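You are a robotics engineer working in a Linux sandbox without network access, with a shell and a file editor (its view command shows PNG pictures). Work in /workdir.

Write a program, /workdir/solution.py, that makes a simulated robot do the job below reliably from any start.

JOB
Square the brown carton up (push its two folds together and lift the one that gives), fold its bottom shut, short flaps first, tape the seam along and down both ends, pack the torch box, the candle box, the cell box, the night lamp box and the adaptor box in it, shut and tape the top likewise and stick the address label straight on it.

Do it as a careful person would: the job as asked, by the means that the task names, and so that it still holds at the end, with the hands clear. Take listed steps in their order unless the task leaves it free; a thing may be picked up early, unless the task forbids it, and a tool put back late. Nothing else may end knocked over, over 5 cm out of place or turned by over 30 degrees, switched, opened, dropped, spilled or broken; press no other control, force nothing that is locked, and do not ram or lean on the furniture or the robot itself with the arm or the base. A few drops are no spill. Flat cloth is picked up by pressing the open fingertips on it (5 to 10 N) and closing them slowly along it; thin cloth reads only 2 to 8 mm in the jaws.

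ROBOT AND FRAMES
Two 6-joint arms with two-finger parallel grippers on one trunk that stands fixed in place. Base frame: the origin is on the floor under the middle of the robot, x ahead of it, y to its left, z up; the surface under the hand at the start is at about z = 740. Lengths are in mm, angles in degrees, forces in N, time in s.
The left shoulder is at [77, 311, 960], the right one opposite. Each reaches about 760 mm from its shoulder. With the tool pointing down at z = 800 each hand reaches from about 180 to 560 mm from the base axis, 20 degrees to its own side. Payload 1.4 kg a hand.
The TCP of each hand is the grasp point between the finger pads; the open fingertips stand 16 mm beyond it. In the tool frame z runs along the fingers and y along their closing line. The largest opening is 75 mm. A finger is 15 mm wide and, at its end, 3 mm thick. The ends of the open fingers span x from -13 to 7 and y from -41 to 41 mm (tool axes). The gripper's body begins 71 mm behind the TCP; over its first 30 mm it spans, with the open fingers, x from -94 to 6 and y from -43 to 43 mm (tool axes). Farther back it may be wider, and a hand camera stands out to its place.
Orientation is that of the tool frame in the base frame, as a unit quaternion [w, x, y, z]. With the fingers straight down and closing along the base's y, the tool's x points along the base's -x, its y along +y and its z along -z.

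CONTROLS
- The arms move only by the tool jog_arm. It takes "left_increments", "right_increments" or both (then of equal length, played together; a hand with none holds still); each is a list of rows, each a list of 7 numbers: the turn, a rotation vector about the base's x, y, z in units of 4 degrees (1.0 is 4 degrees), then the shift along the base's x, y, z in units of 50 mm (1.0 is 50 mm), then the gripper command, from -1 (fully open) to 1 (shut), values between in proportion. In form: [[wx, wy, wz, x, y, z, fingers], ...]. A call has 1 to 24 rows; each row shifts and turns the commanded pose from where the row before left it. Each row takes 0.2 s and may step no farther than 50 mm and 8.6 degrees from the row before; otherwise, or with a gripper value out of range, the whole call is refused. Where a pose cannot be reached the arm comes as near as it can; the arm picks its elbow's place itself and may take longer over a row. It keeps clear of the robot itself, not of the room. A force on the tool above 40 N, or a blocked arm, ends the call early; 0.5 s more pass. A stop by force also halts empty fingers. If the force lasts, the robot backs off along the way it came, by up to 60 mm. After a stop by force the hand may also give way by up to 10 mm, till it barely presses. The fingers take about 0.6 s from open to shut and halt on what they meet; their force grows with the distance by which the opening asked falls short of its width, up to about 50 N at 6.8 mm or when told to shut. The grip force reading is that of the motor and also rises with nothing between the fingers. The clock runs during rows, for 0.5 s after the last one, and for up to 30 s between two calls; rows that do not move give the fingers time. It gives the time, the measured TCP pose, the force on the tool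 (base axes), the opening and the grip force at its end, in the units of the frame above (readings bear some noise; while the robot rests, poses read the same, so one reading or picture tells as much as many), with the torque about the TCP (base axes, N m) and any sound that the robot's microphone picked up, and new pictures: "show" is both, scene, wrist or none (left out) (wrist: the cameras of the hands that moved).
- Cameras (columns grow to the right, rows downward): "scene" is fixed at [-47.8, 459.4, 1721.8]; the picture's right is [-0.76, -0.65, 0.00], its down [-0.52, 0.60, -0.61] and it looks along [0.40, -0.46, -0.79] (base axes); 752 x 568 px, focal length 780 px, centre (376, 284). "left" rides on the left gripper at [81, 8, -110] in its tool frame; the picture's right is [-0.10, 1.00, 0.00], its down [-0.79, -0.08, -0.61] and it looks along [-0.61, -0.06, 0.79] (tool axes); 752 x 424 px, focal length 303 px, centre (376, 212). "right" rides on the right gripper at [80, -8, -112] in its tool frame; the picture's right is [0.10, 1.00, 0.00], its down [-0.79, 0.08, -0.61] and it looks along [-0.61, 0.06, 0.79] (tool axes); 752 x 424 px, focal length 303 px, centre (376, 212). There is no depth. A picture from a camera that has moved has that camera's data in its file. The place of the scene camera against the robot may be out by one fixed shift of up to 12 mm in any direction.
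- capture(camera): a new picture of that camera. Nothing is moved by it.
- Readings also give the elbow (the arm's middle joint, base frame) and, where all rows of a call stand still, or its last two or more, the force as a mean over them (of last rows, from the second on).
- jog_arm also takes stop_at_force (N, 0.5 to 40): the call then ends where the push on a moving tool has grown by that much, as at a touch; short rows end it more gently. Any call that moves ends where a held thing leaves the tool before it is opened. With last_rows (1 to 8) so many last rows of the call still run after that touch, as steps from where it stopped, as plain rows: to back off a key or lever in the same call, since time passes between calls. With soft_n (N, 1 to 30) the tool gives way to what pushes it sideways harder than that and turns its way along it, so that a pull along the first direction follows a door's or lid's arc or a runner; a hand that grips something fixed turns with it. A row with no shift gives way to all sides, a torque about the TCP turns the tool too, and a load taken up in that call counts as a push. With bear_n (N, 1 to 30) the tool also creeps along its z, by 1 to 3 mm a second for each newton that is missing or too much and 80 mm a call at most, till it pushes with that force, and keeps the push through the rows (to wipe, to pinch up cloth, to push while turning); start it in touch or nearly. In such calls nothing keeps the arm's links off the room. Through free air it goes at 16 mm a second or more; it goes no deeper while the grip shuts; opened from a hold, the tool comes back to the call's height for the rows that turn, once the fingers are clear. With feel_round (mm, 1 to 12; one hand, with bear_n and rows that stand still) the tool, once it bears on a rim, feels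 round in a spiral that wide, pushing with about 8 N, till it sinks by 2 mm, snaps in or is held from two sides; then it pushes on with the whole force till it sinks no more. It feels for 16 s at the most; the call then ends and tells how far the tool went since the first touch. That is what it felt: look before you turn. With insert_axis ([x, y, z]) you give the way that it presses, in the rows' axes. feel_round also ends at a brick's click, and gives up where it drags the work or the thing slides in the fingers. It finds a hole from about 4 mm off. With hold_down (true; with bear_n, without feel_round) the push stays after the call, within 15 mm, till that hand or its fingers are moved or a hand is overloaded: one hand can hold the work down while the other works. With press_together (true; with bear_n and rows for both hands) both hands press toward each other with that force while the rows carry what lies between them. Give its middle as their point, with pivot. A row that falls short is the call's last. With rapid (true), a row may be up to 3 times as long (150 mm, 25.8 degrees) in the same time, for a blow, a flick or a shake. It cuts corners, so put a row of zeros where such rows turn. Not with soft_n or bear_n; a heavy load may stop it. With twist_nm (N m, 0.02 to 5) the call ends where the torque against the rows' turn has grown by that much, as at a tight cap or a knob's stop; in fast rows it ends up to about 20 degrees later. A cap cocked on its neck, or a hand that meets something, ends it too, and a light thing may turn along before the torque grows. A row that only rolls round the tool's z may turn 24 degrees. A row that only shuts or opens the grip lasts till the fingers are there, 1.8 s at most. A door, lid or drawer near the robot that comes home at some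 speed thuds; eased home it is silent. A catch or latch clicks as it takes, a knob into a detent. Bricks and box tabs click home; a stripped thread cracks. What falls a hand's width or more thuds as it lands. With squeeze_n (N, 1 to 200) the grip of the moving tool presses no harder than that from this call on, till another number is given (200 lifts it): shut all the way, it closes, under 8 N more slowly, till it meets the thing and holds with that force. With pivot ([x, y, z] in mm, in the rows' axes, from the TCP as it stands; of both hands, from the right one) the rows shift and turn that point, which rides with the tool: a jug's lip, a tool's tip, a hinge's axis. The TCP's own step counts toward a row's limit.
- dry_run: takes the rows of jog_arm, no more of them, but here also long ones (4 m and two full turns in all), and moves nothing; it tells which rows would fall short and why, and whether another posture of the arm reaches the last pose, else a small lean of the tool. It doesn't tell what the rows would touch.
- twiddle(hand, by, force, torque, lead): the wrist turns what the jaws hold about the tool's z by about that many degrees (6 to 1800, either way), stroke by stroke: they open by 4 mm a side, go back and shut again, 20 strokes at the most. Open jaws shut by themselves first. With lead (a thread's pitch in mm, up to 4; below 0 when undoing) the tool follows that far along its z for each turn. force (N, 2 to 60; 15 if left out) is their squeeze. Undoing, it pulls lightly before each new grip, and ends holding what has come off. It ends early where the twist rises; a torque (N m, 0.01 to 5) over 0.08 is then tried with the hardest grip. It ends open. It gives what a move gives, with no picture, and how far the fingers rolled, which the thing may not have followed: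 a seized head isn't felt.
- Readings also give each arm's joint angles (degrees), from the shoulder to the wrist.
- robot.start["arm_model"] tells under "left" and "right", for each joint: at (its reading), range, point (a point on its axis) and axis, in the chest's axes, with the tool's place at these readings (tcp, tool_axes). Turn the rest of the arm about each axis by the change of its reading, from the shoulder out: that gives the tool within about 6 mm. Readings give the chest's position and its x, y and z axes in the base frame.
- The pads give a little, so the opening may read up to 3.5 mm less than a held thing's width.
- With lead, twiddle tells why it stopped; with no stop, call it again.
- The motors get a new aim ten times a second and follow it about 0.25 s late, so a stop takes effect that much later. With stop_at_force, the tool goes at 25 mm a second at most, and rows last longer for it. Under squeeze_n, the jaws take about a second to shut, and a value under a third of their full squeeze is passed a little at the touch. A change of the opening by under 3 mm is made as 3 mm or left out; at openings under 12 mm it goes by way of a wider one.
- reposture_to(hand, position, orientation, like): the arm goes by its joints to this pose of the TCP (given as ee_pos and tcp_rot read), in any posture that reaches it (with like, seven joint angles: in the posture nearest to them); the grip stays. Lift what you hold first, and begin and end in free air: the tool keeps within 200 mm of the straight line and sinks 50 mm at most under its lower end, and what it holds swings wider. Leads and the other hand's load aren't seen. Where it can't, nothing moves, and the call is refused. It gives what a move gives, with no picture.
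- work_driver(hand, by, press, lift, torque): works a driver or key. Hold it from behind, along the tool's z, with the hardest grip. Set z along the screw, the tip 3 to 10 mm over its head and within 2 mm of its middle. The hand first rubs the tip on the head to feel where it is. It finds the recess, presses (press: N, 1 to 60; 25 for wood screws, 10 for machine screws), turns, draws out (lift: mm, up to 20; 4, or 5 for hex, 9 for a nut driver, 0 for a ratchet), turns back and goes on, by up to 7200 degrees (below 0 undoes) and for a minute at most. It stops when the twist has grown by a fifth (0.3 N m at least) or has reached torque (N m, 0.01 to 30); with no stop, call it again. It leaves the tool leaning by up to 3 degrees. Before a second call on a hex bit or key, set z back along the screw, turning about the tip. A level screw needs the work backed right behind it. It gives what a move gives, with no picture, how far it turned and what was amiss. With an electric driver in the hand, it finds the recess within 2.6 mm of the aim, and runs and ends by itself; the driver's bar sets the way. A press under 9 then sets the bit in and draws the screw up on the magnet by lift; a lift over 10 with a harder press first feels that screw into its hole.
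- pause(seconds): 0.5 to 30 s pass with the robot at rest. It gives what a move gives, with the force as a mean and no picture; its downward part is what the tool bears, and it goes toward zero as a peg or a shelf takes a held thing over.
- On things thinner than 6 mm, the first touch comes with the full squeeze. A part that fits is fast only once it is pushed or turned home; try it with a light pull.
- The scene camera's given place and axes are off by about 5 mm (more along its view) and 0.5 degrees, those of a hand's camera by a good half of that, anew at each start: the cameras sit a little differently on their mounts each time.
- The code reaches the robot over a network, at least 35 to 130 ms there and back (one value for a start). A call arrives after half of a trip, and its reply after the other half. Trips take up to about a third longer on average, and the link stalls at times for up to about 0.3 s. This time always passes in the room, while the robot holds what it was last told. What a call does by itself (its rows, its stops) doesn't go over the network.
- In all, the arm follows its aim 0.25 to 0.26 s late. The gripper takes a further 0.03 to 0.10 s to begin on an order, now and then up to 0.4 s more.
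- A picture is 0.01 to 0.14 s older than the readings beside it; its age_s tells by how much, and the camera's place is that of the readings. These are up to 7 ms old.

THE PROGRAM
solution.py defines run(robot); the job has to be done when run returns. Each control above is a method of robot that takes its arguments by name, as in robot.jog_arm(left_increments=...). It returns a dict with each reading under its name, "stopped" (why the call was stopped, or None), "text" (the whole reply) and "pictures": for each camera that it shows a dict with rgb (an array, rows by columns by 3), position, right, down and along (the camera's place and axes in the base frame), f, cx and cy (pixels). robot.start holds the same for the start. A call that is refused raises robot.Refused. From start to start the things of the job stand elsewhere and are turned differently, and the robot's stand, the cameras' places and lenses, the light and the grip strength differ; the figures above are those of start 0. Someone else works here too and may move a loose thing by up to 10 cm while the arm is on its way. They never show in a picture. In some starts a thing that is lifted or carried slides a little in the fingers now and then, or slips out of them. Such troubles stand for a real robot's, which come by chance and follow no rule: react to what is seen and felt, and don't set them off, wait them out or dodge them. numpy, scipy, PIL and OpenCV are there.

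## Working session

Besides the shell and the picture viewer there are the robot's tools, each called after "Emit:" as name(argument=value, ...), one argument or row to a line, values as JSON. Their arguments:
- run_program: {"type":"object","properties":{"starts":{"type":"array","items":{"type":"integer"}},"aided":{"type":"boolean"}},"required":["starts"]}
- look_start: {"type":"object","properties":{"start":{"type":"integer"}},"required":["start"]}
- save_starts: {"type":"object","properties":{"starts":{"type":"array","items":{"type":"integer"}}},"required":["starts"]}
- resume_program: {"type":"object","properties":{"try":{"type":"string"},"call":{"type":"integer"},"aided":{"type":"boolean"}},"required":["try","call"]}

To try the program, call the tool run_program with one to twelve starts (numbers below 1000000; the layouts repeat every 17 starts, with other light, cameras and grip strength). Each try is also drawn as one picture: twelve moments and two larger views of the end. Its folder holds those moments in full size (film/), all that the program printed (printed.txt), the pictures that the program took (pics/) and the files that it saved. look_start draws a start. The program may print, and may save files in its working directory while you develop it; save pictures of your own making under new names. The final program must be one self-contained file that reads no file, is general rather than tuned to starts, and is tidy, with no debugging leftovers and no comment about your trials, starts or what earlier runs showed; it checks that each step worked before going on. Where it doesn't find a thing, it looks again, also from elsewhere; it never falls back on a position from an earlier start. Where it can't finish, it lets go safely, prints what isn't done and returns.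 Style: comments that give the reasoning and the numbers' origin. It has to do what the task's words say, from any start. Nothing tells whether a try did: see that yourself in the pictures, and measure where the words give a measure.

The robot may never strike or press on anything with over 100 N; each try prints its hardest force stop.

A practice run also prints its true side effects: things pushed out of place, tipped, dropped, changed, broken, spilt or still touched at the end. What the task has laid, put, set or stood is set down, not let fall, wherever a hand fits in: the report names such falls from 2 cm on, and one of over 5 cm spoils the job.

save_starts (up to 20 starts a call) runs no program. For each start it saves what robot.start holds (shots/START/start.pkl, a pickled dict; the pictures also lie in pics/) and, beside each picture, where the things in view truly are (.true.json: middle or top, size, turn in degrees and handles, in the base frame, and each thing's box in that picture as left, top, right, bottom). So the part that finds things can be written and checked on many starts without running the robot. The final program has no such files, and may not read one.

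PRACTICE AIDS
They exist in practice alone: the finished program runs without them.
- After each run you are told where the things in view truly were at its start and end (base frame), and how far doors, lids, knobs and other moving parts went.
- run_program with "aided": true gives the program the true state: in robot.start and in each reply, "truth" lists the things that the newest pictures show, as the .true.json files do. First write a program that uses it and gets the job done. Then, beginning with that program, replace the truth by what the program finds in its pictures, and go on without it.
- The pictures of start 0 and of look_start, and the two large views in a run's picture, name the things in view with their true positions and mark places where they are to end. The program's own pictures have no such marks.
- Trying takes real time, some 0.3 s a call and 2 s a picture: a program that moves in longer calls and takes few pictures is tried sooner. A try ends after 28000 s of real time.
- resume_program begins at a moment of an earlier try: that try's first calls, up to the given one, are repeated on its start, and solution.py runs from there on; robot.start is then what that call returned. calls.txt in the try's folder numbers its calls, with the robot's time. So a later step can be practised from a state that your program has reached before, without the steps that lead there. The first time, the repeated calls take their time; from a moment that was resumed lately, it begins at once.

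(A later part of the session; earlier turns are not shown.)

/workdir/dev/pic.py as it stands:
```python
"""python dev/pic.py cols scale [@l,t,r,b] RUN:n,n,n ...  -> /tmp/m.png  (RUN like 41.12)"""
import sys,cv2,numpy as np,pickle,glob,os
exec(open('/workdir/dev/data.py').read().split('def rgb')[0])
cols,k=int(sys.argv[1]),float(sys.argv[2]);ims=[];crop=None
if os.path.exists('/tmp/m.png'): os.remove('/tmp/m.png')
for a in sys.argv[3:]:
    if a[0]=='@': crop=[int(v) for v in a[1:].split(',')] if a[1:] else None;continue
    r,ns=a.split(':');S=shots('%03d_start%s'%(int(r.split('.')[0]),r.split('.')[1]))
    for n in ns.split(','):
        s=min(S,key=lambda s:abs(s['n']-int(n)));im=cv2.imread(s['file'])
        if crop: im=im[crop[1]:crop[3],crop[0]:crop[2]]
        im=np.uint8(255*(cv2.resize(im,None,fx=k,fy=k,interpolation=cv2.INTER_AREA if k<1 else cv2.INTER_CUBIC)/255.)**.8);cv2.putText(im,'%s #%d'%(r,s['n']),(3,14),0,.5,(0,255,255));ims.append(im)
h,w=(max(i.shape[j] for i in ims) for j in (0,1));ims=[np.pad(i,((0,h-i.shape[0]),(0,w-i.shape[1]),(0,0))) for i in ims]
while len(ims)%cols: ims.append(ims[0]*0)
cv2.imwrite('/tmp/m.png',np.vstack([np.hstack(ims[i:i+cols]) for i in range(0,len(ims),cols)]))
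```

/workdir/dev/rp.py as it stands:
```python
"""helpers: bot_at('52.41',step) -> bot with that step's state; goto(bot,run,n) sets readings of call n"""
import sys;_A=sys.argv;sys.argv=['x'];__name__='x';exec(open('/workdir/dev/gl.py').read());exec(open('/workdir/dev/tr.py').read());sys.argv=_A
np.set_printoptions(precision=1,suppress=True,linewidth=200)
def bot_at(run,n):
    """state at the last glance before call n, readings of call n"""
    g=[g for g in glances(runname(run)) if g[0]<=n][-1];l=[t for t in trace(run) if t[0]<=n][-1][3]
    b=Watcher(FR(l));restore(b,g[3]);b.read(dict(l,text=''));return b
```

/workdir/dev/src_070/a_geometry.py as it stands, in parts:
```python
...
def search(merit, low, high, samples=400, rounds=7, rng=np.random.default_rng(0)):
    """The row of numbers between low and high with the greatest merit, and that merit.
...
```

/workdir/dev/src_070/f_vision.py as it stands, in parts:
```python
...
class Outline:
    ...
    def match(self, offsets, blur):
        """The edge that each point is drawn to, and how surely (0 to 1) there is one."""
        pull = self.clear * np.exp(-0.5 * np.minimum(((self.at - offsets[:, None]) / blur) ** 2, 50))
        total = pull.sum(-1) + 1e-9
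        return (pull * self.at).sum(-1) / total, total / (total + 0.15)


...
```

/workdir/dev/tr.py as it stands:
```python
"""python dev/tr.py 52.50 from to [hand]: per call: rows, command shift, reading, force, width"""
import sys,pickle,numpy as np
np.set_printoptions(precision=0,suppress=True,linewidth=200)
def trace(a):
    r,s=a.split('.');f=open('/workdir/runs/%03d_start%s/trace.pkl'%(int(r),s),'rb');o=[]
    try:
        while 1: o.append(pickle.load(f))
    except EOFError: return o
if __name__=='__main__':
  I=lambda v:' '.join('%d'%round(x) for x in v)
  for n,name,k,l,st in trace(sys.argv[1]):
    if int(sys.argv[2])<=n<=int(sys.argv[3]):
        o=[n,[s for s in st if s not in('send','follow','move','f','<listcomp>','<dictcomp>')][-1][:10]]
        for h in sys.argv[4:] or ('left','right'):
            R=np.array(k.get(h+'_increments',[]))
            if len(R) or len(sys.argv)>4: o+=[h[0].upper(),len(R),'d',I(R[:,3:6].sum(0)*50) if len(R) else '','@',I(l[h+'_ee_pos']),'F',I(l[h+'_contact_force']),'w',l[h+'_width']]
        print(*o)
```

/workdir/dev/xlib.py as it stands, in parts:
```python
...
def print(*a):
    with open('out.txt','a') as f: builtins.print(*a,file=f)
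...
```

```bash
cd /workdir; sed -n 160,250p runs/070_start123/out.txt | cut -c1-220
```

```text
     why risk10:14 | | | | | | | |
== 2 folding its bottom call 329 t=581 cpu=69
  plan fold the flaps [15.4 18.4  4.1 12.6  0.5 89.1 -1.4 14.5 16.7 39.9 20.1  2.2 44.2 -2.4] risk 1.89
     why | | | | | | risk0.05:0 risk0.05:0 | | | | risk2:3
   see #335 carton 0.94 [451.   7. 868.] -35.9 c 85.1 [ 0. -4. -1.  3.] err [ 1. -1.  3.] | [502, 68, 866] yaw 145.0 tilt 90 lw=85 rw=85
    5 l [-4. -0.  0.] -0.7 r [-2. -1. -2.] -0.5
    12 l [0. 0. 0.] -0.7 r [-0. -0. -1.] -0.5
    20 l [2. 1. 1.] -0.3 r [ 5. -0. -3.] 0.5
    30 l [1. 1. 1.] -0.1 r [ 4.  1. -3.] 1.2
    42 l [3. 2. 0.] 0.5 r [-1.  1. -3.] 1.1
   #343 [505, 65, 866] yaw 145.0 tilt 90 bbf=-2 fbf=-3 lbf=41 lw=83 rbf=37 rw=83
    60 l [6. 2. 1.] 1.7 r [10.  2. -5.] 3.0
    60 l [-3.  1. -1.] 1.1 r [-5. -3. -0.] 2.1
   #346 [500, 68, 866] yaw 144.0 tilt 90 bbf=-3 fbf=-3 lbf=62 lw=86 rbf=64 rw=86
    76 l [-3.  2. 14.] 0.5 r [-6. -6. 14.] 0.9
    86 l [-2.  1. 10.] 0.1 r [-9. -7. 12.] -1.0
    96 l [-0. -0.  7.] 0.1 r [-5. -6. 10.] -1.8
  >> 350 stopped in row 6 (left hand): the arm was blocked (hand on something outside); the commanded pose is now the measured one
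  >> REFUSED 350 reposture_to it found no way there; nothing moved
  >> REFUSED 350 reposture_to it found no way there; nothing moved
!! TROUBLE stopped in row 6 (left hand): the arm was blocked (hand on something outside); the commanded pose is now the measured one
   #351 [495, 72, 866] yaw 144.0 tilt 90 bbf=-2 fbf=-2 lbf=100 lw=87 rbf=102 rw=87
  view left 1.00 [-175.6  261.4  303.2] [ 35.  -4.  92.  58. 113. -27.]
  view right 1.00 [-180.8 -221.6  259.2] [ 33.  -7.  97.  65.  87. -21.]
   see #362 carton 0.93 [446.   8. 864.] -37.0 c 87.5 [111.  -2.  96.   1.] err [ 2. -1. -1.] | [495, 71, 866] yaw 144.0 tilt 90 bbf=-2 fbf=-2 lbf=56 lw=88 rbf=55 rw=88
  plan fold the flaps [ 28.   14.6 -11.9 -18.   -6.8 -35.5   0.4  27.6  13.7  20.1  17.5  15.3  52.6  -1.7] risk 0.97
     why | | | | | | | | | |
   see #368 carton 0.76 [445.   8. 866.] -36.4 c 86.1 [111.  -1. 110.   0.] err [ 1. -1.  1.] | [496, 70, 866] yaw 144.0 tilt 90 bbf=-2 fbf=-2 lbf=70 lw=87 rbf=58 rw=87
    115 l [-13.   1.  -7.] -1.8 r [-12.  -6.   4.] -1.8
    132 l [-11.   1.  -6.] -1.8 r [-3. -3.  6.] -1.8
    143 l [-12.   1.  -4.] 0.0 r [-0. -0.  5.] 0.0
    154.0 l [-7.  0. -5.] 0.0 r [-5. -3.  2.] 0.0
    154.0 l [-8.  0. -5.] 0.0 r [-6. -3.  2.] 0.0
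   #379 [493, 71, 868] yaw 143.0 tilt 90 bbf=-2 fbf=-2 lbf=157 lw=88 rbf=154 rw=88
  >> 381 left hand out of reach, approached as far as the arm can: row 3 (row 3: the arm would meet the other arm; short by 17.0 mm and 3.0 degrees)
  >> 381 right hand out of reach, approached as far as the arm can: row 3 (row 3: the arm would meet the other arm; short by 9.0 mm and 1.0 degrees)
  >> REFUSED 381 reposture_to it found no way there; nothing moved
  view left 1.00 [-215.4  218.1  220.9] [ 50.  -2. 108.  62.  91. -30.]
  view right 1.00 [-149.7 -186.5  240.2] [ 41.   2.  95.  61.  97. -25.]
   see #387 carton 0.93 [450.   3. 864.] -38.9 c 87.9 [93. -3. 94. -1.] err [ 2. -1. -3.] | [500, 64, 866] yaw 142.0 tilt 90 bbf=-2 fbf=-2 lbf=96 lw=88 rbf=94 rw=88
  plan fold the flaps [ 27.3  48.  -37.4 -26.2  -0.2  20.3  -1.6  16.4  50.    7.4  -9.6 -10.4 -36.2  -2.9] risk 0.22
   see #393 carton 0.93 [450.   1. 865.] -39.1 c 88.0 [93. -3. 88. -3.] err [ 2. -3. -1.] | [500, 64, 866] yaw 142.0 tilt 90 bbf=-2 fbf=-2 lbf=96 lw=88 rbf=94 rw=88
    5 l [-2.  2. -2.] -0.5 r [-2. -1.  0.] -0.5
    12 l [ 2.  3. -2.] -0.1 r [-0. -2.  1.] -0.5
    20 l [ 5.  3. -3.] 1.0 r [ 3. -2.  0.] 0.1
    30 l [-0.  4. -2.] 0.9 r [ 1. -2.  0.] 0.3
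    42 l [-1.  4. -3.] 0.6 r [ 1. -1. -0.] 0.5
   #402 [500, 66, 866] yaw 140.0 tilt 90 bbf=40 fbf=43 lbf=96 lw=87 rbf=94 rw=87
    42 l [-1.  4. -3.] 0.4 r [ 1. -2. -0.] 0.6
   #404 [500, 66, 866] yaw 140.0 tilt 90 bbf=40 fbf=43 lbf=96 lw=87 rbf=94 rw=87
   #405 [500, 66, 866] yaw 140.0 tilt 90 bbf=40 fbf=43 lbf=96 lw=87 rbf=94 rw=87
    60 l [-2.  4. -4.] -0.1
   #407 [500, 65, 866] yaw 140.0 tilt 90 bbf=40 fbf=64 lbf=96 lw=87 rbf=94 rw=87
    60 l [-2.  4. -4.] -0.5
   #409 [500, 65, 866] yaw 140.0 tilt 90 bbf=40 fbf=64 lbf=96 lw=87 rbf=94 rw=87
   #410 [500, 65, 866] yaw 140.0 tilt 90 bbf=40 fbf=64 lbf=96 lw=87 rbf=94 rw=87
    76 l [-1. -0.  3.] -0.7
    86 l [ 7. -4. -0.] 0.8
    86 l [ 3. -3. -2.] 1.3
   #414 [501, 66, 866] yaw 140.0 tilt 90 bbf=26 fbf=84 ftf=2 lbf=96 lw=88 rbf=94 rw=88
    42 r [-3. -1.  1.] 0.1
   #418 [501, 67, 866] yaw 140.0 tilt 90 bbf=42 fbf=90 ftf=3 lbf=96 lw=88 rbf=94 rw=88
    60 r [2. 0. 1.] 0.4
   #420 [502, 67, 866] yaw 140.0 tilt 90 bbf=56 fbf=90 ftf=3 lbf=96 lw=88 rbf=94 rw=88
    76 r [5. 3. 7.] 1.5
    86 r [2. 3. 5.] 1.8
    89.0 r [3. 3. 3.] 2.4
    89.0 r [-5. -0. -3.] 1.5
   #425 [500, 65, 866] yaw 140.0 tilt 90 bbf=90 fbf=90 lbf=96 lw=88 rbf=94 rw=88
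  view left 1.00 [-199.3  277.7  327.9] [ 44. -17. 105.  48. 125. -43.]
  view right 1.00 [-199.  -227.3  340.3] [ 54. -20. 103.  58. 127. -44.]
   see #432 carton 0.43 [532.  36. 861.] -58.9 c 89.6 [ 83.  48. 103.  92.] err [-39. -24. -33.] | [507, 23, 895] yaw 122.0 tilt 180 bbf=51 fbf=50 ftf=2 lbf=94 lw=88 rbf=92 rw=88
  view left 1.00 [-161.4  322.7  510.5] [ 33. -21.  77.  64.  99. -95.]
  view right 1.00 [-242.5 -354.8  507.6] [ 35. -37.  81.  67. 113. -88.]
   see #437 carton 0.93 [507.  26. 810.] -59.2 c 86.8 [91. 49. 93. 69.] err [ 2.  2. -8.] | [507, 23, 895] yaw 122.0 tilt 180 bbf=51 fbf=50 ftf=2 lbf=94 lw=88 rbf=92 rw=88
== 3 taping its bottom call 437 t=754 cpu=99
  plan carry the carton [-65.  -65.2   0.6  55.1  22. ] risk 1294.80
     why | joint:-18 finger:-3 palm:-17 arm:-14 risk4:4 refusal2:-12 | joint:-16 palm:-12 arm:6 refusal2:-10 | joint:-6 palm:-23 refusal2:-2 | palm:-23 | palm:-23 | finger:-2 palm:-23 | palm:-18
!! TROUBLE no room to carry the carton
   #438 [507, 23, 895] yaw 122.0 tilt 180 bbf=51 fbf=50 ftf=2 lbf=94 lw=88 rbf=92 rw=88
  view left 1.00 [-220.2  265.8  364.2] [ 23.   1.  89.  57. 109. -34.]
  view right 1.00 [-193.2 -241.3  321.9] [ 32.   7.  85.  59. 100. -23.]
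   see #446 carton 0.89 [505.  25. 816.] -59.0 c 87.7 [91. 49. 93. 50.] err [ 2.  1. -2.] | [507, 23, 895] yaw 122.0 tilt 180 bbf=51 fbf=50 ftf=2 lbf=94 lw=88 rbf=92 rw=88
  plan carry the carton [-65.  -64.9   1.   54.1  22. ] risk 1115.20
     why | joint:-17 finger:-4 palm:-17 arm:-13 risk4:5 refusal2:-11 | joint:-15 finger:-2 palm:-12 arm:6 refusal2:-9 | joint:-6 palm:-23 refusal2:-2 | palm:-23 | palm:-23 | finger:-8 palm:-23 | finger:2 palm:-17
!! TROUBLE no room to carry the carton
   #447 [507, 23, 895] yaw 122.0 tilt 180 bbf=51 fbf=50 ftf=2 lbf=94 lw=88 rbf=92 rw=88
  view left 1.00 [-231.6  292.2  381.9] [ 18.  -5.  87.  57. 105. -35.]
  view right 1.00 [-204.4 -248.5  342.6] [ 36.   3.  88.  59. 110. -28.]
   see #454 carton 0.88 [505.  24. 817.] -58.9 c 87.8 [91. 49. 93. 50.] err [ 2.  1. -2.] | [507, 23, 895] yaw 122.0 tilt 180 bbf=51 fbf=50 ftf=2 lbf=94 lw=88 rbf=92 rw=88
  view right 1.00 [-205.6 -190.9  353.5] [-45.  -2.  97.  55.  76. -81.]
```

```bash
cd /workdir; cat src/e_*; sed -n 1,228p src/d_*
```

```text
# ---------------------------------------------------------------------------------------------
# Planning. A step fixes where the fingertips go; how the hand leans and rolls there is searched
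# for. Every near miss adds to a risk, which reaches 1 where something would touch.
# ---------------------------------------------------------------------------------------------

MOST_RISK = 4.0
DOWNWARD = vec(0, 0, -1)
FINGER_COUNT = 2 * len(FINGER)
HAND_COUNT = FINGER_COUNT + len(PALM)
UPPER_ARM = slice(HAND_COUNT, HAND_COUNT + len(ARM[0][1]))
ARM_COUNT = HAND_COUNT + sum(len(balls) for _, balls in ARM)


def nearness(gap, scale):
    return np.exp(np.minimum(-np.asarray(gap, float) / scale, 200))


def sparse(balls):
    """Fewer balls for the fingers, enough to keep two arms apart."""
    return np.concatenate([balls[..., :FINGER_COUNT:3, :], balls[..., FINGER_COUNT:, :]], -2)


def near(blocks, balls):
    """Those of the blocks that any of the balls may come close to."""
    low, high = (f(balls[..., :3].reshape(-1, 3), 0) for f in (np.min, np.max))
    return [(pose, half) for pose, half in blocks
            if pose.ndim > 2 or norm(origin(pose) - np.clip(origin(pose), low, high)) < norm(half) + 70]


def least(risk, low, high, samples=300, rounds=7):
    """The least risk that is found between the bounds, and its row of numbers."""
    row, merit = search(lambda rows: -np.log(risk(rows) + 1e-6), low, high, samples, rounds)
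    return np.exp(-merit), row


def choose(risk, low, high, what, samples=300, rounds=7, most=MOST_RISK):
    """The least risky row of numbers between the bounds. A poor one is searched for again."""
    found = []
    for effort in (1, 2, 3):
        found.append(least(risk, low, high, samples * effort, rounds * effort))
        value, row = min(found, key=lambda pair: pair[0])
        if value < 0.5 * effort:
            break
    if value > 0.4 or what not in ("move the arm", "look"): log("  plan", what, row, "risk %.2f" % value)  # DEBUG
    if value > 0.4: explain(risk, row)  # DEBUG
    if value > most:
        raise Trouble("no room to " + what)
    return row


def touching(attitude, point, way, opening=0):
    """The pose of this attitude in which the fingertips, coming along `way`, touch the point;
    and where they do, in the tool frame."""
    attitude = shift(-origin(attitude)) @ attitude
    balls = hand_balls(opening)[[0, 2, 5, len(FINGER), len(FINGER) + 2, len(FINGER) + 5]]
    ahead = rotate(inverse(attitude), way)
    share = np.exp(ahead @ balls[:, :3].T + balls[:, 3])
    mean = share / share.sum(-1, keepdims=True) @ balls
    spot = mean[..., :3] + mean[..., 3:] * ahead
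    return shift(point) @ attitude @ shift(-spot), spot


def raised(height):
    return shift(0, 0, height)


def between(start, end, share):
    """The pose that lies this share of the way from one pose to another."""
    turn = twist(np.r_[0, 0, 0, share * rotation_vector(end @ inverse(start))])
    return shift(origin(start) + share * (origin(end) - origin(start))) @ turn @ shift(-origin(start)) @ start


class Planner(Motion):
    """Motion that keeps clear of the things on the table."""

    def __init__(self, robot):
        super().__init__(robot)
        self.things = {}
        self.picked_from = self.gun_home = self.work_pose = self.to_pack = self.label_grip = None

    def blocks(self, *without):
        return [b for name, thing in self.things.items() if name not in without for b in thing.blocks()]

    def carried(self):
        return [(arm.pose @ pose, half) for arm in self.arm.values() if arm.held for pose, half in arm.held.blocks()]

    def balls(self, hand):
        arm = self.arm[hand]
        return arm.balls(arm.q, arm.width, arm.load)

    def arm_risk(self, balls, blocks, touched=()):
        """The risk for one arm among blocks. Only the fingers may meet those that are `touched`."""
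        gap, body = gaps(balls, near(blocks, balls)), gaps(balls[..., FINGER_COUNT:, :], BODY)
        gap[..., HAND_COUNT:ARM_COUNT] -= self.elbow_room
        body[..., UPPER_ARM.start - FINGER_COUNT:UPPER_ARM.stop - FINGER_COUNT] = 100
        gap[..., FINGER_COUNT:] = np.minimum(gap[..., FINGER_COUNT:], body)
        rest = balls[..., FINGER_COUNT:ARM_COUNT, :]
        rest = np.minimum(gaps(rest, touched), rest[..., 2] - rest[..., 3] - TABLE)
        gap[..., FINGER_COUNT:ARM_COUNT] = np.minimum(gap[..., FINGER_COUNT:ARM_COUNT], rest)
        # The scales grow with the error in where each part truly is.
        parts = np.split(gap, [FINGER_COUNT, HAND_COUNT, ARM_COUNT], -1)
        return sum(nearness(p.min(-1), scale) for p, scale in zip(parts, (2, 4, 7, 5)) if p.size)

    def refusal(self, joints, opening, pushes={}, alone=False):
        """The risk that the robot won't go there. It judges the commands, not the true poses."""
        total, balls = 0, []
        for hand, arm in self.arm.items():
            if hand in joints:
                q = joints[hand] + arm.lead(joints[hand], pushes.get(hand, NO_PUSH))
                balls.append(sparse(np.delete(arm.ideal.balls(q, opening[hand]), UPPER_ARM, -2)))
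                total = total + nearness(gaps(balls[-1], BODY).min(-1) - 8, 3) + nearness(arm.ideal.spare(q), 2)
            elif not alone:
                balls.append(sparse(arm.ideal.balls(arm.ideal.joints(arm.command)[0], arm.opening)))
        return total if alone else total + nearness(gap_between(*balls), 4)

    def risk(self, tools, opening, blocks, touched=(), load={}, alone=False, margin=0, pushes={}):
        """The risk with the hands at these poses. A hand that isn't named stays, unless `alone`."""
        opening = opening if isinstance(opening, dict) else dict.fromkeys(tools, opening)
        total, joints, balls = 0, {}, {}
        for hand, tool in tools.items():
            joints[hand], spare = self.arm[hand].joints(tool)
            balls[hand] = self.arm[hand].balls(joints[hand], opening[hand], load.get(hand)) + (0, 0, 0, margin)
            total = total + nearness(spare - 3, 3) + self.arm_risk(balls[hand], blocks, touched)
            # Stretched out, and most of all with its upper arm level, the arm strays by centimetres.
            total = total + 0.25 * above(-joints[hand][..., 2], -STRETCHED, 5) + nearness(85 - joints[hand][..., 1], 4)
        if not alone:
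            pair = [sparse(balls[h] if h in balls else self.balls(h)) for h in HANDS]
            total = total + nearness(gap_between(*pair), 5)
        return total + self.refusal(joints, opening, pushes, alone)

    def way_to(self, hand, end):
        """Joint angles that lead to `end`: on a straight line, or bulging round what is between."""
        arm, blocks, other = self.arm[hand], self.blocks(), sparse(self.balls(OTHER[hand]))
        start, opening, load = arm.q, max(arm.width, arm.opening), arm.load
        ends = arm.balls(np.array([start, end]), opening, load)
        count = int(np.clip(norm(ends[1] - ends[0]).max() / 25, 9, 24))
        share = (1 - cos(np.linspace(0, 180, count + 1)))[:, None] / 2

        def way(bulge):
            hump = np.sqrt(sin(180 * share))
            return start + (end - start) * share + hump * (bulge[..., None, :6] + bulge[..., None, 6:] * (2 * share - 1))

        def room(balls):
            return np.minimum(gaps(balls, near(blocks, balls)), balls[..., 2] - balls[..., 3] - TABLE)

        def risk(bulge):
            q = way(bulge)[..., 1:-1, :]
            balls = arm.balls(q, opening, load)
            # A fast arm strays by 2 cm. Near an end, where it is slow, it only has to gain room.
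            wanted = np.min([np.minimum(room(at) - 6 + 0.2 * norm(balls - at), 24) for at in ends], 0)
            risks = (nearness((room(balls) - wanted).min(-1), 2.5) + self.arm_risk(balls, [])
                     + nearness(gap_between(sparse(balls), other) - min(apart - 10, 25), 4)
                     + self.refusal({hand: q}, {hand: opening}))
            return 0.5 * risks.max(-1) + 0.1 * ((bulge / most) ** 2).sum(-1)

        apart, most = gap_between(sparse(ends), other).min(), np.tile(vec(35, 45, 45, 60, 45, 60), 2)
        if risk(0 * most) < 0.15:
            return way(0 * most)[1:]
        # Cubes make the search try small bulges most.
        row = choose(lambda rows: risk(rows**3 * most), -np.ones(12), np.ones(12), "move the arm", 150, 5)
        return way(row**3 * most)[1:]

    def travel(self, hand, goal, speed=240.0, opening=None):
        """Go to a pose through free air. Fingers that are near something only shut at the end."""
        arm = self.arm[hand]
        opening = arm.opening if opening is None else opening
        if opening > arm.opening or gaps(self.balls(hand)[:FINGER_COUNT], self.blocks()).min() > 30:
            arm.opening = opening
        for _ in range(3):
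            self.relax(hand)
            done = self.follow({hand: self.way_to(hand, arm.joints(goal)[0])}, speed=speed, learn=0.7)
            if done or norm(origin(arm.pose) - origin(goal)) < 20:
                if arm.opening != opening:
                    self.fingers(hand, opening)
                return
        raise Trouble("the arm was stopped on its way")

    def take(self, hand, name, weight=NO_PUSH):
        """From now on the thing rides with the hand; `arm.held` has its pose in the tool frame."""
        arm, thing = self.arm[hand], self.things.pop(name)
        self.picked_from = thing.pose
        arm.holds, arm.held, arm.weight = name, thing.but(pose=inverse(arm.pose) @ thing.pose), weight

    def release(self, hand, opening=FULL_OPENING):
        arm = self.arm[hand]
        self.things[arm.holds] = arm.held.but(pose=grounded(arm.held, levelled(arm.pose @ arm.held.pose)))
        arm.holds, arm.held, arm.weight = None, None, NO_PUSH
        self.fingers(hand, opening)

    def press(self, hand, touch, force, speed=60.0):
        """Bear down with the fingertips; `touch` is what `touching` gives."""
        self.move({hand: touch[0]}, {hand: (vec(0, 0, -force), touch[1])}, speed)



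# ---------------------------------------------------------------------------------------------
# The things of the job, each made of blocks. Their sizes are those of the real things.
# ---------------------------------------------------------------------------------------------

TABLE, TABLE_SIZE = 740.0, vec(700, 930, 1)
LENGTH, WIDTH, DEPTH, FLAP, CARD = 220.0, 150.0, 102.0, 75.0, 3.5   # from crease to crease
FAR, LEFT, NEAR, RIGHT = range(4)       # the carton's sides, counted round its z from its +x
UPPER, LOWER = range(2)
BOXES = {"torch box": (125, 38, 38), "candle box": (130, 46, 30), "cell box": (68, 48, 24),
         "night lamp box": (75, 50, 40), "adaptor box": (66, 50, 40)}
BOX_COLOURS = dict(zip(BOXES, ("black", "white", "orange", "blue", "green")))
LABEL, LABEL_LEVEL = vec(114, 76, 0.3), TABLE + 75
BOARD_LEAN, BOARD_LEVEL = 30.0, TABLE + 133

# The tape gun lies on its side. Its origin is the middle of the handle; x runs toward the roller.
GUN_LEVEL = TABLE + 29
HANDLE = vec(128, 19.5, 31)
ROLL, ROLL_RADIUS, HUB_RADIUS = vec(129.3, 26.3, 0), 54.0, 37.0
ROLLER, ROLLER_RADIUS = vec(234.2, -33.2, 0), 12.0
GUN_WEIGHT, GUN_BALANCE = 4.0, vec(135, 15, 0)
ON_NOSE = rx(-90) @ rz(45)      # standing on roll and roller, with the handle in the air


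def block(middle, size):
    return shift(middle), vec(*size) / 2


# The robot's own deck, mast and arm mounts, which it refuses to touch.
BODY = [block((0, 0, 832), (330, 900, 66)), block((0, 0, 1300), (80, 80, 900)),
        block((60, 300, 930), (100, 100, 120)), block((60, -300, 930), (100, 100, 120))]


class Thing:
    """A rigid thing, made of the blocks `parts`. In a picture it is found by its `marks` and
    measured by the outline of its `skin`, both lists of (colour, block), and by its `rims`, which
    are circles (middle, radius). A block of no colour only hides others."""

    hand = None

    def __init__(self, pose, parts, skin=(), marks=(), rims=()):
        self.pose, self.parts, self.skin, self.marks, self.rims = pose, parts, skin, marks, rims

    def blocks(self):
        return [(self.pose @ pose, half) for pose, half in self.parts]

    def looks(self):
        return [(colour, (self.pose @ pose, half)) for colour, (pose, half) in self.skin]

    def but(self, **changes):
        other = copy.deepcopy(self)
        vars(other).update(changes)
        return other

    def away_from(self, other):
        """How far it lies from another copy of itself, at the corner that differs most."""
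        return norm(corners(self.blocks()) - corners(other.blocks())).max()

    def tumbled(self):
        """The other ways in which it could lie here after a mishap."""
        return []

    def varied(self, by):
        """A copy, shifted (three numbers) and turned (three more) about its origin, or in the axes
        of the hand that holds it."""
        axes = shift(origin(self.pose)) if self.hand is None else self.hand
        return self.but(pose=axes @ twist(by) @ inverse(axes) @ self.pose)


class Box(Thing):
    """One of the boxes to pack. Its `size` is taken along the axes of its pose."""

    def __init__(self, name, pose, size=None):
        self.name, self.size, colour = name, vec(*BOXES[name]) if size is None else size, BOX_COLOURS[name]
        body, lid = block((0, 0, 0), self.size), block(self.size * (0, 0, 0.5), self.size * (1, 1, 0.01))
        # The white box's sides are as grey as the table, and the black one is known by its print.
        shown = lid if colour == "white" else body
        super().__init__(pose, [body], [(colour, shown)], [("yellow" if colour == "black" else colour, shown)])

    def reframed(self, turn):
        """The same box, described in axes that are turned by right angles."""
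        return Box(self.name, self.pose @ turn, np.abs(rotate(inverse(turn), self.size)))

    def tumbled(self):
        sizes = [self.size[list(order)] for order in ((0, 1, 2), (0, 2, 1), (2, 1, 0))]
        return [Box(self.name, levelled(self.pose, TABLE + size[2] / 2), size) for size in sizes]


class Gun(Thing):
    def __init__(self, pose):
        handle, hub = block((4, 0, 0), HANDLE), block(ROLL + (0, 0, 24), (52, 52, 2))
        roll = [(shift(ROLL) @ rz(angle), vec(47, 27, 28)) for angle in (0, 60, 120)]
        rims = [(middle + (0, 0, 25), radius)
                for middle, radius in ((ROLL, ROLL_RADIUS), (ROLL, HUB_RADIUS), (ROLLER, ROLLER_RADIUS))]
        super().__init__(pose, [handle, block(ROLLER + (-18, 10, 0), (60, 44, 56))] + roll,
                         [("red", handle)], [("red", handle), ("red", hub)], rims)
        if self.lie():      # the rims may not show then, and the steel plate hides what is behind it
            plate = [block((102, 11, -28), (106, 58, 2)), (shift(178, -12, -28) @ rz(-25), vec(55, 24, 1))]
            self.skin += [("orange", (shift(ROLL) @ rz(angle), vec(53, 14, 24))) for angle in range(0, 180, 30)]
            self.skin += [(None, part) for part in plate]
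            self.marks = [("red", handle)] + [("orange", part) for part in roll]

    def lie(self):
        """By how much the handle's upper side is turned from the right one: 0, 90, 180 or 270."""
        return 90 * (round(atan2(-self.pose[2, 1], self.pose[2, 2]) / 90) % 4)

    def tumbled(self):
        """It can lie on either side, or stand on any two of handle, roll and roller."""
        turns = np.eye(4), rx(180) @ ry(4), rx(90) @ rz(7), rx(-90) @ rz(-21.5), ON_NOSE
        return [Gun(grounded(self, levelled(self.pose) @ turn)) for turn in turns]


def label_at(pose):
    sheet = block((0, 0, 0), LABEL)
    return Thing(pose, [sheet], [("white", sheet)])


def feeder_at(pose):
    """The label feeder. Its origin is the middle of the label, which sticks out toward -x."""
    label, body = block((0, 0, 0), LABEL), block((32, 0, -38), (109, 113, 74))
    return Thing(pose, [label, body], [("white", label)], [("white", label), ("black", body)])


def board_at(pose):
    """The leaflet that leans at the back of the table."""
    sheet = ry(BOARD_LEAN), vec(2, 420, 297) / 2
    return Thing(pose, [sheet], [("white", sheet)])


def table_at(pose):
    """The table's top. Its parts are the spaces to keep out of: the strip at its back where spares
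    are kept, the wall behind it, and what stands on the benches to its left and right."""
    border = [b for s in (-1, 1) for b in (block((335 * s, 0, 0), (30, 930, 1)), block((0, 450 * s, 0), (700, 30, 1)))]
    return Thing(pose, [block((260, 0, 30), (180, 930, 60)), block((400, 0, 300), (100, 2000, 600)),
                        block((0, 700, 35), (700, 400, 70)), block((0, 840, 100), (700, 400, 200)),
                        block((230, 700, 130), (240, 440, 260)), block((50, -740, 125), (600, 400, 250))],
                 [("grey", block((0, 0, 0), TABLE_SIZE))], [("grey", strip) for strip in border])


class Carton(Thing):
    """A tube of four walls with a flap at both ends of each.

    The origin is the tube's middle, z its axis and x the way of the seams. `corner` is the angle
    between the walls; `flaps[level, side]` is 0 in line with the wall and 90 when shut."""

    def __init__(self, pose, corner=90.0):
        super().__init__(pose, [])
        self.corner, self.flaps = corner, np.zeros((2, 4))

    def wall(self, side):
        """The frame on the middle of a wall's inner face, with x pointing outward."""
        half_turn = self.pose @ rz(180 * (side // 2))
        if side in (FAR, NEAR):
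            return half_turn @ shift(LENGTH / 2, 0, 0) @ rz(self.corner - 90)
        return half_turn @ shift(vec(cos(self.corner), sin(self.corner), 0) * WIDTH / 2) @ rz(90)

    def flap(self, side, level=UPPER, angle=None):
        """The frame on a flap's crease, with z running up the flap."""
        angle = self.flaps[level, side] if angle is None else angle
        crease = DEPTH / 2 - (4 if side in (FAR, NEAR) else 0)    # short flaps lie under long ones
        return self.wall(side) @ rx(180 * level) @ shift(0, 0, crease) @ ry(-angle)

    def panel(self, side, level=None):
        """The block of a wall or, given a level, of a flap."""
        span = WIDTH if side in (FAR, NEAR) else LENGTH
        if level is None:
            return self.wall(side) @ shift(CARD / 2, 0, 0), vec(CARD, span, DEPTH) / 2
        span -= 2 * CARD if side in (FAR, NEAR) else 0
        return self.flap(side, level) @ shift(CARD / 2, 0, FLAP / 2), vec(CARD, span, FLAP) / 2

    def blocks(self, without=()):
        return [self.panel(side, level) for side in range(4) for level in (None, UPPER, LOWER)
                if (side, level) not in without]

    def looks(self):
        return [("brown", panel) for panel in self.blocks()]

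    def away_from(self, other):
        return norm(corners(self.blocks()[::3]) - corners(other.blocks()[::3])).max()     # by the walls alone

    def varied(self, by):
        """The seventh number changes the corner, and eight more change the flaps."""
        other = super().varied(by)
        other.corner, other.flaps = self.corner + by[6], self.flaps + np.reshape(by[7:], (2, 4))
        # The wall that it may be lying on stays where it is.
        other.pose = other.but(corner=self.corner).wall(RIGHT) @ inverse(other.wall(RIGHT)) @ other.pose
        return other

    def bed(self):
        """When it lies on a long wall: the frame on the table under that wall's middle, with the
        upper flaps toward -x and the far wall toward -y."""
        return self.wall(RIGHT) @ shift(CARD, 0, 0) @ ry(-90) @ rz(180)

    def lying(self, bed, corner):
        other = self.but(pose=np.eye(4), corner=corner)
        return other.but(pose=bed @ inverse(other.bed()))

    def folded(self, sides, angle):
        other = self.but()
        other.flaps[UPPER, list(sides)] = angle
        return other

    def tumbled(self):
        tipped = [self.pose @ turn(angle) for turn in (rx, ry) for angle in (90, -90)]
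        return [self.folded((LEFT, RIGHT), 10)] + [self.but(pose=grounded(self, pose)) for pose in tipped
                                                   if abs(pose[2, 2] + self.pose[2, 2] - 1) < 0.5]


def grounded(thing, pose):
    """The pose, raised or lowered until the thing just touches the table."""
    return raised(TABLE - corners(thing.but(pose=pose).blocks())[..., 2].min(-1)) @ pose


def fill(blocks, spacing):
    """Balls spread through the blocks, about `spacing` apart."""
    balls = []
    for pose, half in blocks:
        radius = np.clip(half.min(), 5, spacing / 2)
        inner = np.maximum(half - 0.7 * radius, 0) * (half > radius)
        grid = np.meshgrid(*[np.linspace(-i, i, int(np.ceil(2 * i / spacing)) + 1) for i in inner])
        balls.append(move_balls(pose, vec(*grid, radius).reshape(-1, 4)))
    return np.vstack(balls)


def corners(blocks):
    signs = vec(*np.meshgrid(*[(-1, 1)] * 3)).reshape(-1, 3)
    return np.concatenate([place_all(pose, signs * half) for pose, half in blocks], -2)
```

```bash
cd /workdir; export OMP_NUM_THREADS=1 OPENBLAS_NUM_THREADS=1; python dev/tr.py 70.123 414 430 | cut -c1-200; sed -n 425,433p runs/070_start123/calls.txt | cut -c1-250; python dev/pic.py 2 1 70.123:425,432
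```

```text
415 press L 3 d -2 7 -26 @ 479 36 930 F 0 -1 9 w 0.0
416 press L 5 d -8 19 -54 @ 479 36 927 F 2 0 21 w 0.0
417 push_step L 3 d -9 -9 3 @ 478 34 927 F 2 0 19 w 0.0 R 3 d 7 18 -4 @ 419 1 1005 F -3 -2 3 w 34.2
419 push_step L 3 d 4 4 -2 @ 478 35 927 F -1 1 18 w 0.0 R 3 d -5 -8 -30 @ 424 5 996 F 0 0 6 w 33.9
421 push_step L 6 d 3 3 -1 @ 479 36 927 F -1 0 19 w 0.0 R 6 d -14 -18 -37 @ 422 0 976 F 2 2 6 w 0.0
422 push_step L 4 d 0 -1 -1 @ 478 34 927 F 0 0 20 w 0.0 R 4 d -7 -7 -28 @ 423 0 962 F 0 1 7 w 0.0
423 push_step L 1 d 1 1 0 @ 478 34 927 F -1 -2 19 w 0.0 R 1 d -2 -2 0 @ 423 -2 960 F 4 3 4 w 0.0
424 push_step L 1 d 0 0 0 @ 478 34 927 F -1 -1 20 w 0.0 R 1 d -4 -3 -5 @ 417 -4 953 F 0 0 6 w 0.0
426 wait
427 leave_flap L 12 d 21 -14 194 @ 482 56 1009 F -2 1 -2 w 0.0 R 12 d 21 11 146 @ 410 -12 1045 F 0 0 -1 w 0.0
428 travel L 16 d -150 143 91 @ 334 198 1108 F 1 -1 0 w 0.0
429 travel R 10 d -93 -136 93 @ 320 -148 1145 F 1 -1 -1 w 0.0
425 730.6 s capture
426 737.2 s pause
427 740.3 s jog_arm
428 744.5 s jog_arm
429 747.4 s jog_arm
430 747.5 s capture
431 747.7 s capture
432 747.9 s capture
433 751.7 s jog_arm
```

View /tmp/m.png

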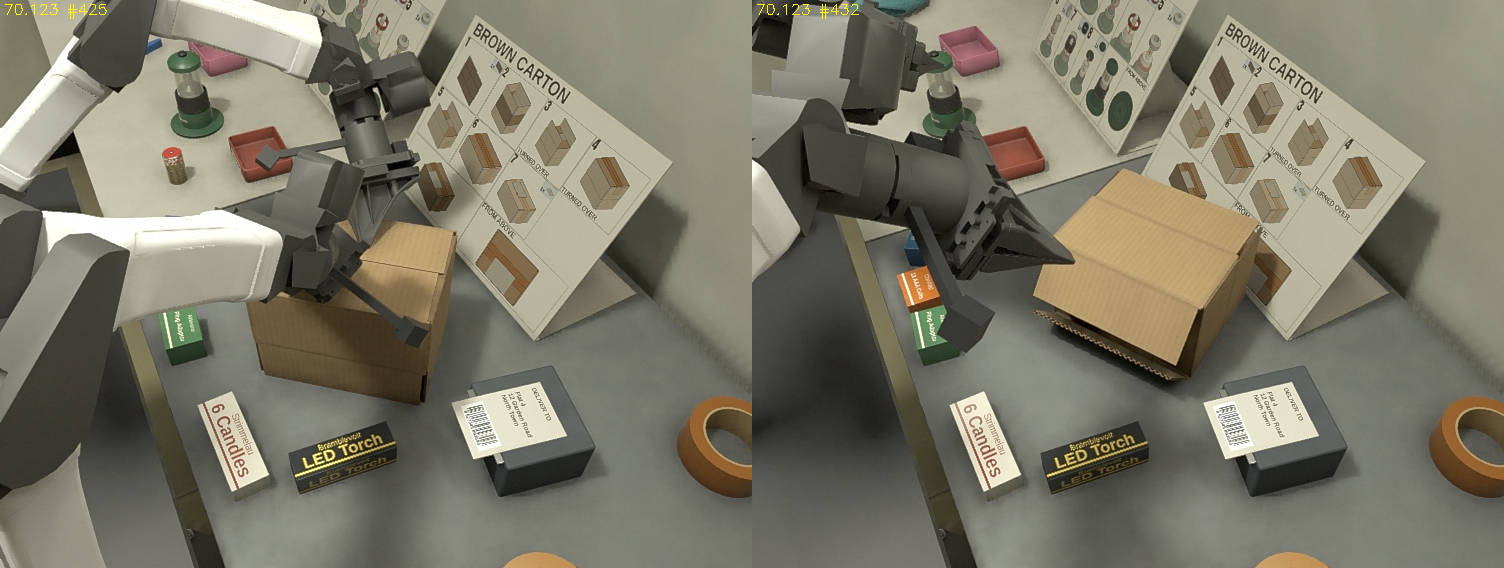

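```bash
cd /workdir; python - <<'E'
import glob,re
n=0
for f in sorted(glob.glob('runs/0[4-7]*/out.txt')):
    st=None; seen=False; had=False
    for i,l in enumerate(open(f)):
        m=re.match(r'== (\d+)',l)
        if m: st=int(m.group(1))
        if st in (2,3,4,6,7,8,9,10,11,12):
            had=had or st==2
            m=re.search(r'tilt (\d+) .*lw=',l)
            if m and not 70<int(m.group(1))<110 and not seen:
                print(f,i,st,l.strip()[:170]); seen=True
    n+=had
print(n)
E
tail -30 runs/070_start123/printed.txt | cut -c1-300; cat dev/t.sh; cat dev/mkstate.py
```

```text
runs/049_start33/out.txt 112 2 see #228 carton 0.24 [643. 220. 865.] -66.0 c 79.4 [96. 62. 88. 61.] err [ 174.  312. -222.] | [382, -106, 1087] yaw -68.0 tilt 60 bbf=33 btf=7 fbf=-32 lbf=86 lw=90 rbf=9
runs/060_start77/out.txt 159 2 #320 [374, -100, 850] yaw 131.0 tilt 48 bbf=26 btf=2 fbf=-2 ftf=7 lbf=89 lw=92 rbf=98 rw=92
runs/060_start78/out.txt 159 2 #315 [413, -234, 927] yaw -8.0 tilt 127 bbf=-12 btf=8 fbf=18 ftf=8 lbf=99 lw=92 rbf=97 rw=92
runs/070_start123/out.txt 230 2 see #432 carton 0.43 [532.  36. 861.] -58.9 c 89.6 [ 83.  48. 103.  92.] err [-39. -24. -33.] | [507, 23, 895] yaw 122.0 tilt 180 bbf=51 fbf=50 ftf=2 lbf=94 lw=88 rbf=92 
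60
#!/bin/bash
# dev/t.sh 53.52 N : last N useful lines (or from,to)
f=$(printf "/workdir/runs/%03d_start%s/out.txt" ${1%.*} ${1#*.})
if [[ $2 == *,* ]]; then sed -n ${2}p $f; else cat $f; fi | grep -v -E "^ *view" | sed -E 's/ rw=[0-9]+//g; s/ [a-z][bt]f=9[012]//g; s/\. / /g; s/  +/ /g; s/(\| )+/| /g' | cut -c1-${W:-165} | if [[ $2 == *,* ]]; then cat; else tail -$2; fi
"""python dev/mkstate.py 53.67 N K : state of the last glance before call N saved as state_K.pkl"""
exec(open('/workdir/dev/rp.py').read())
g=[g for g in glances(runname(sys.argv[1])) if g[0]<=int(sys.argv[2])][-1]
pickle.dump(g[3],open(f'/workdir/runs/{runname(sys.argv[1])}/state_{sys.argv[3]}.pkl','wb'));print(g[:3])
```

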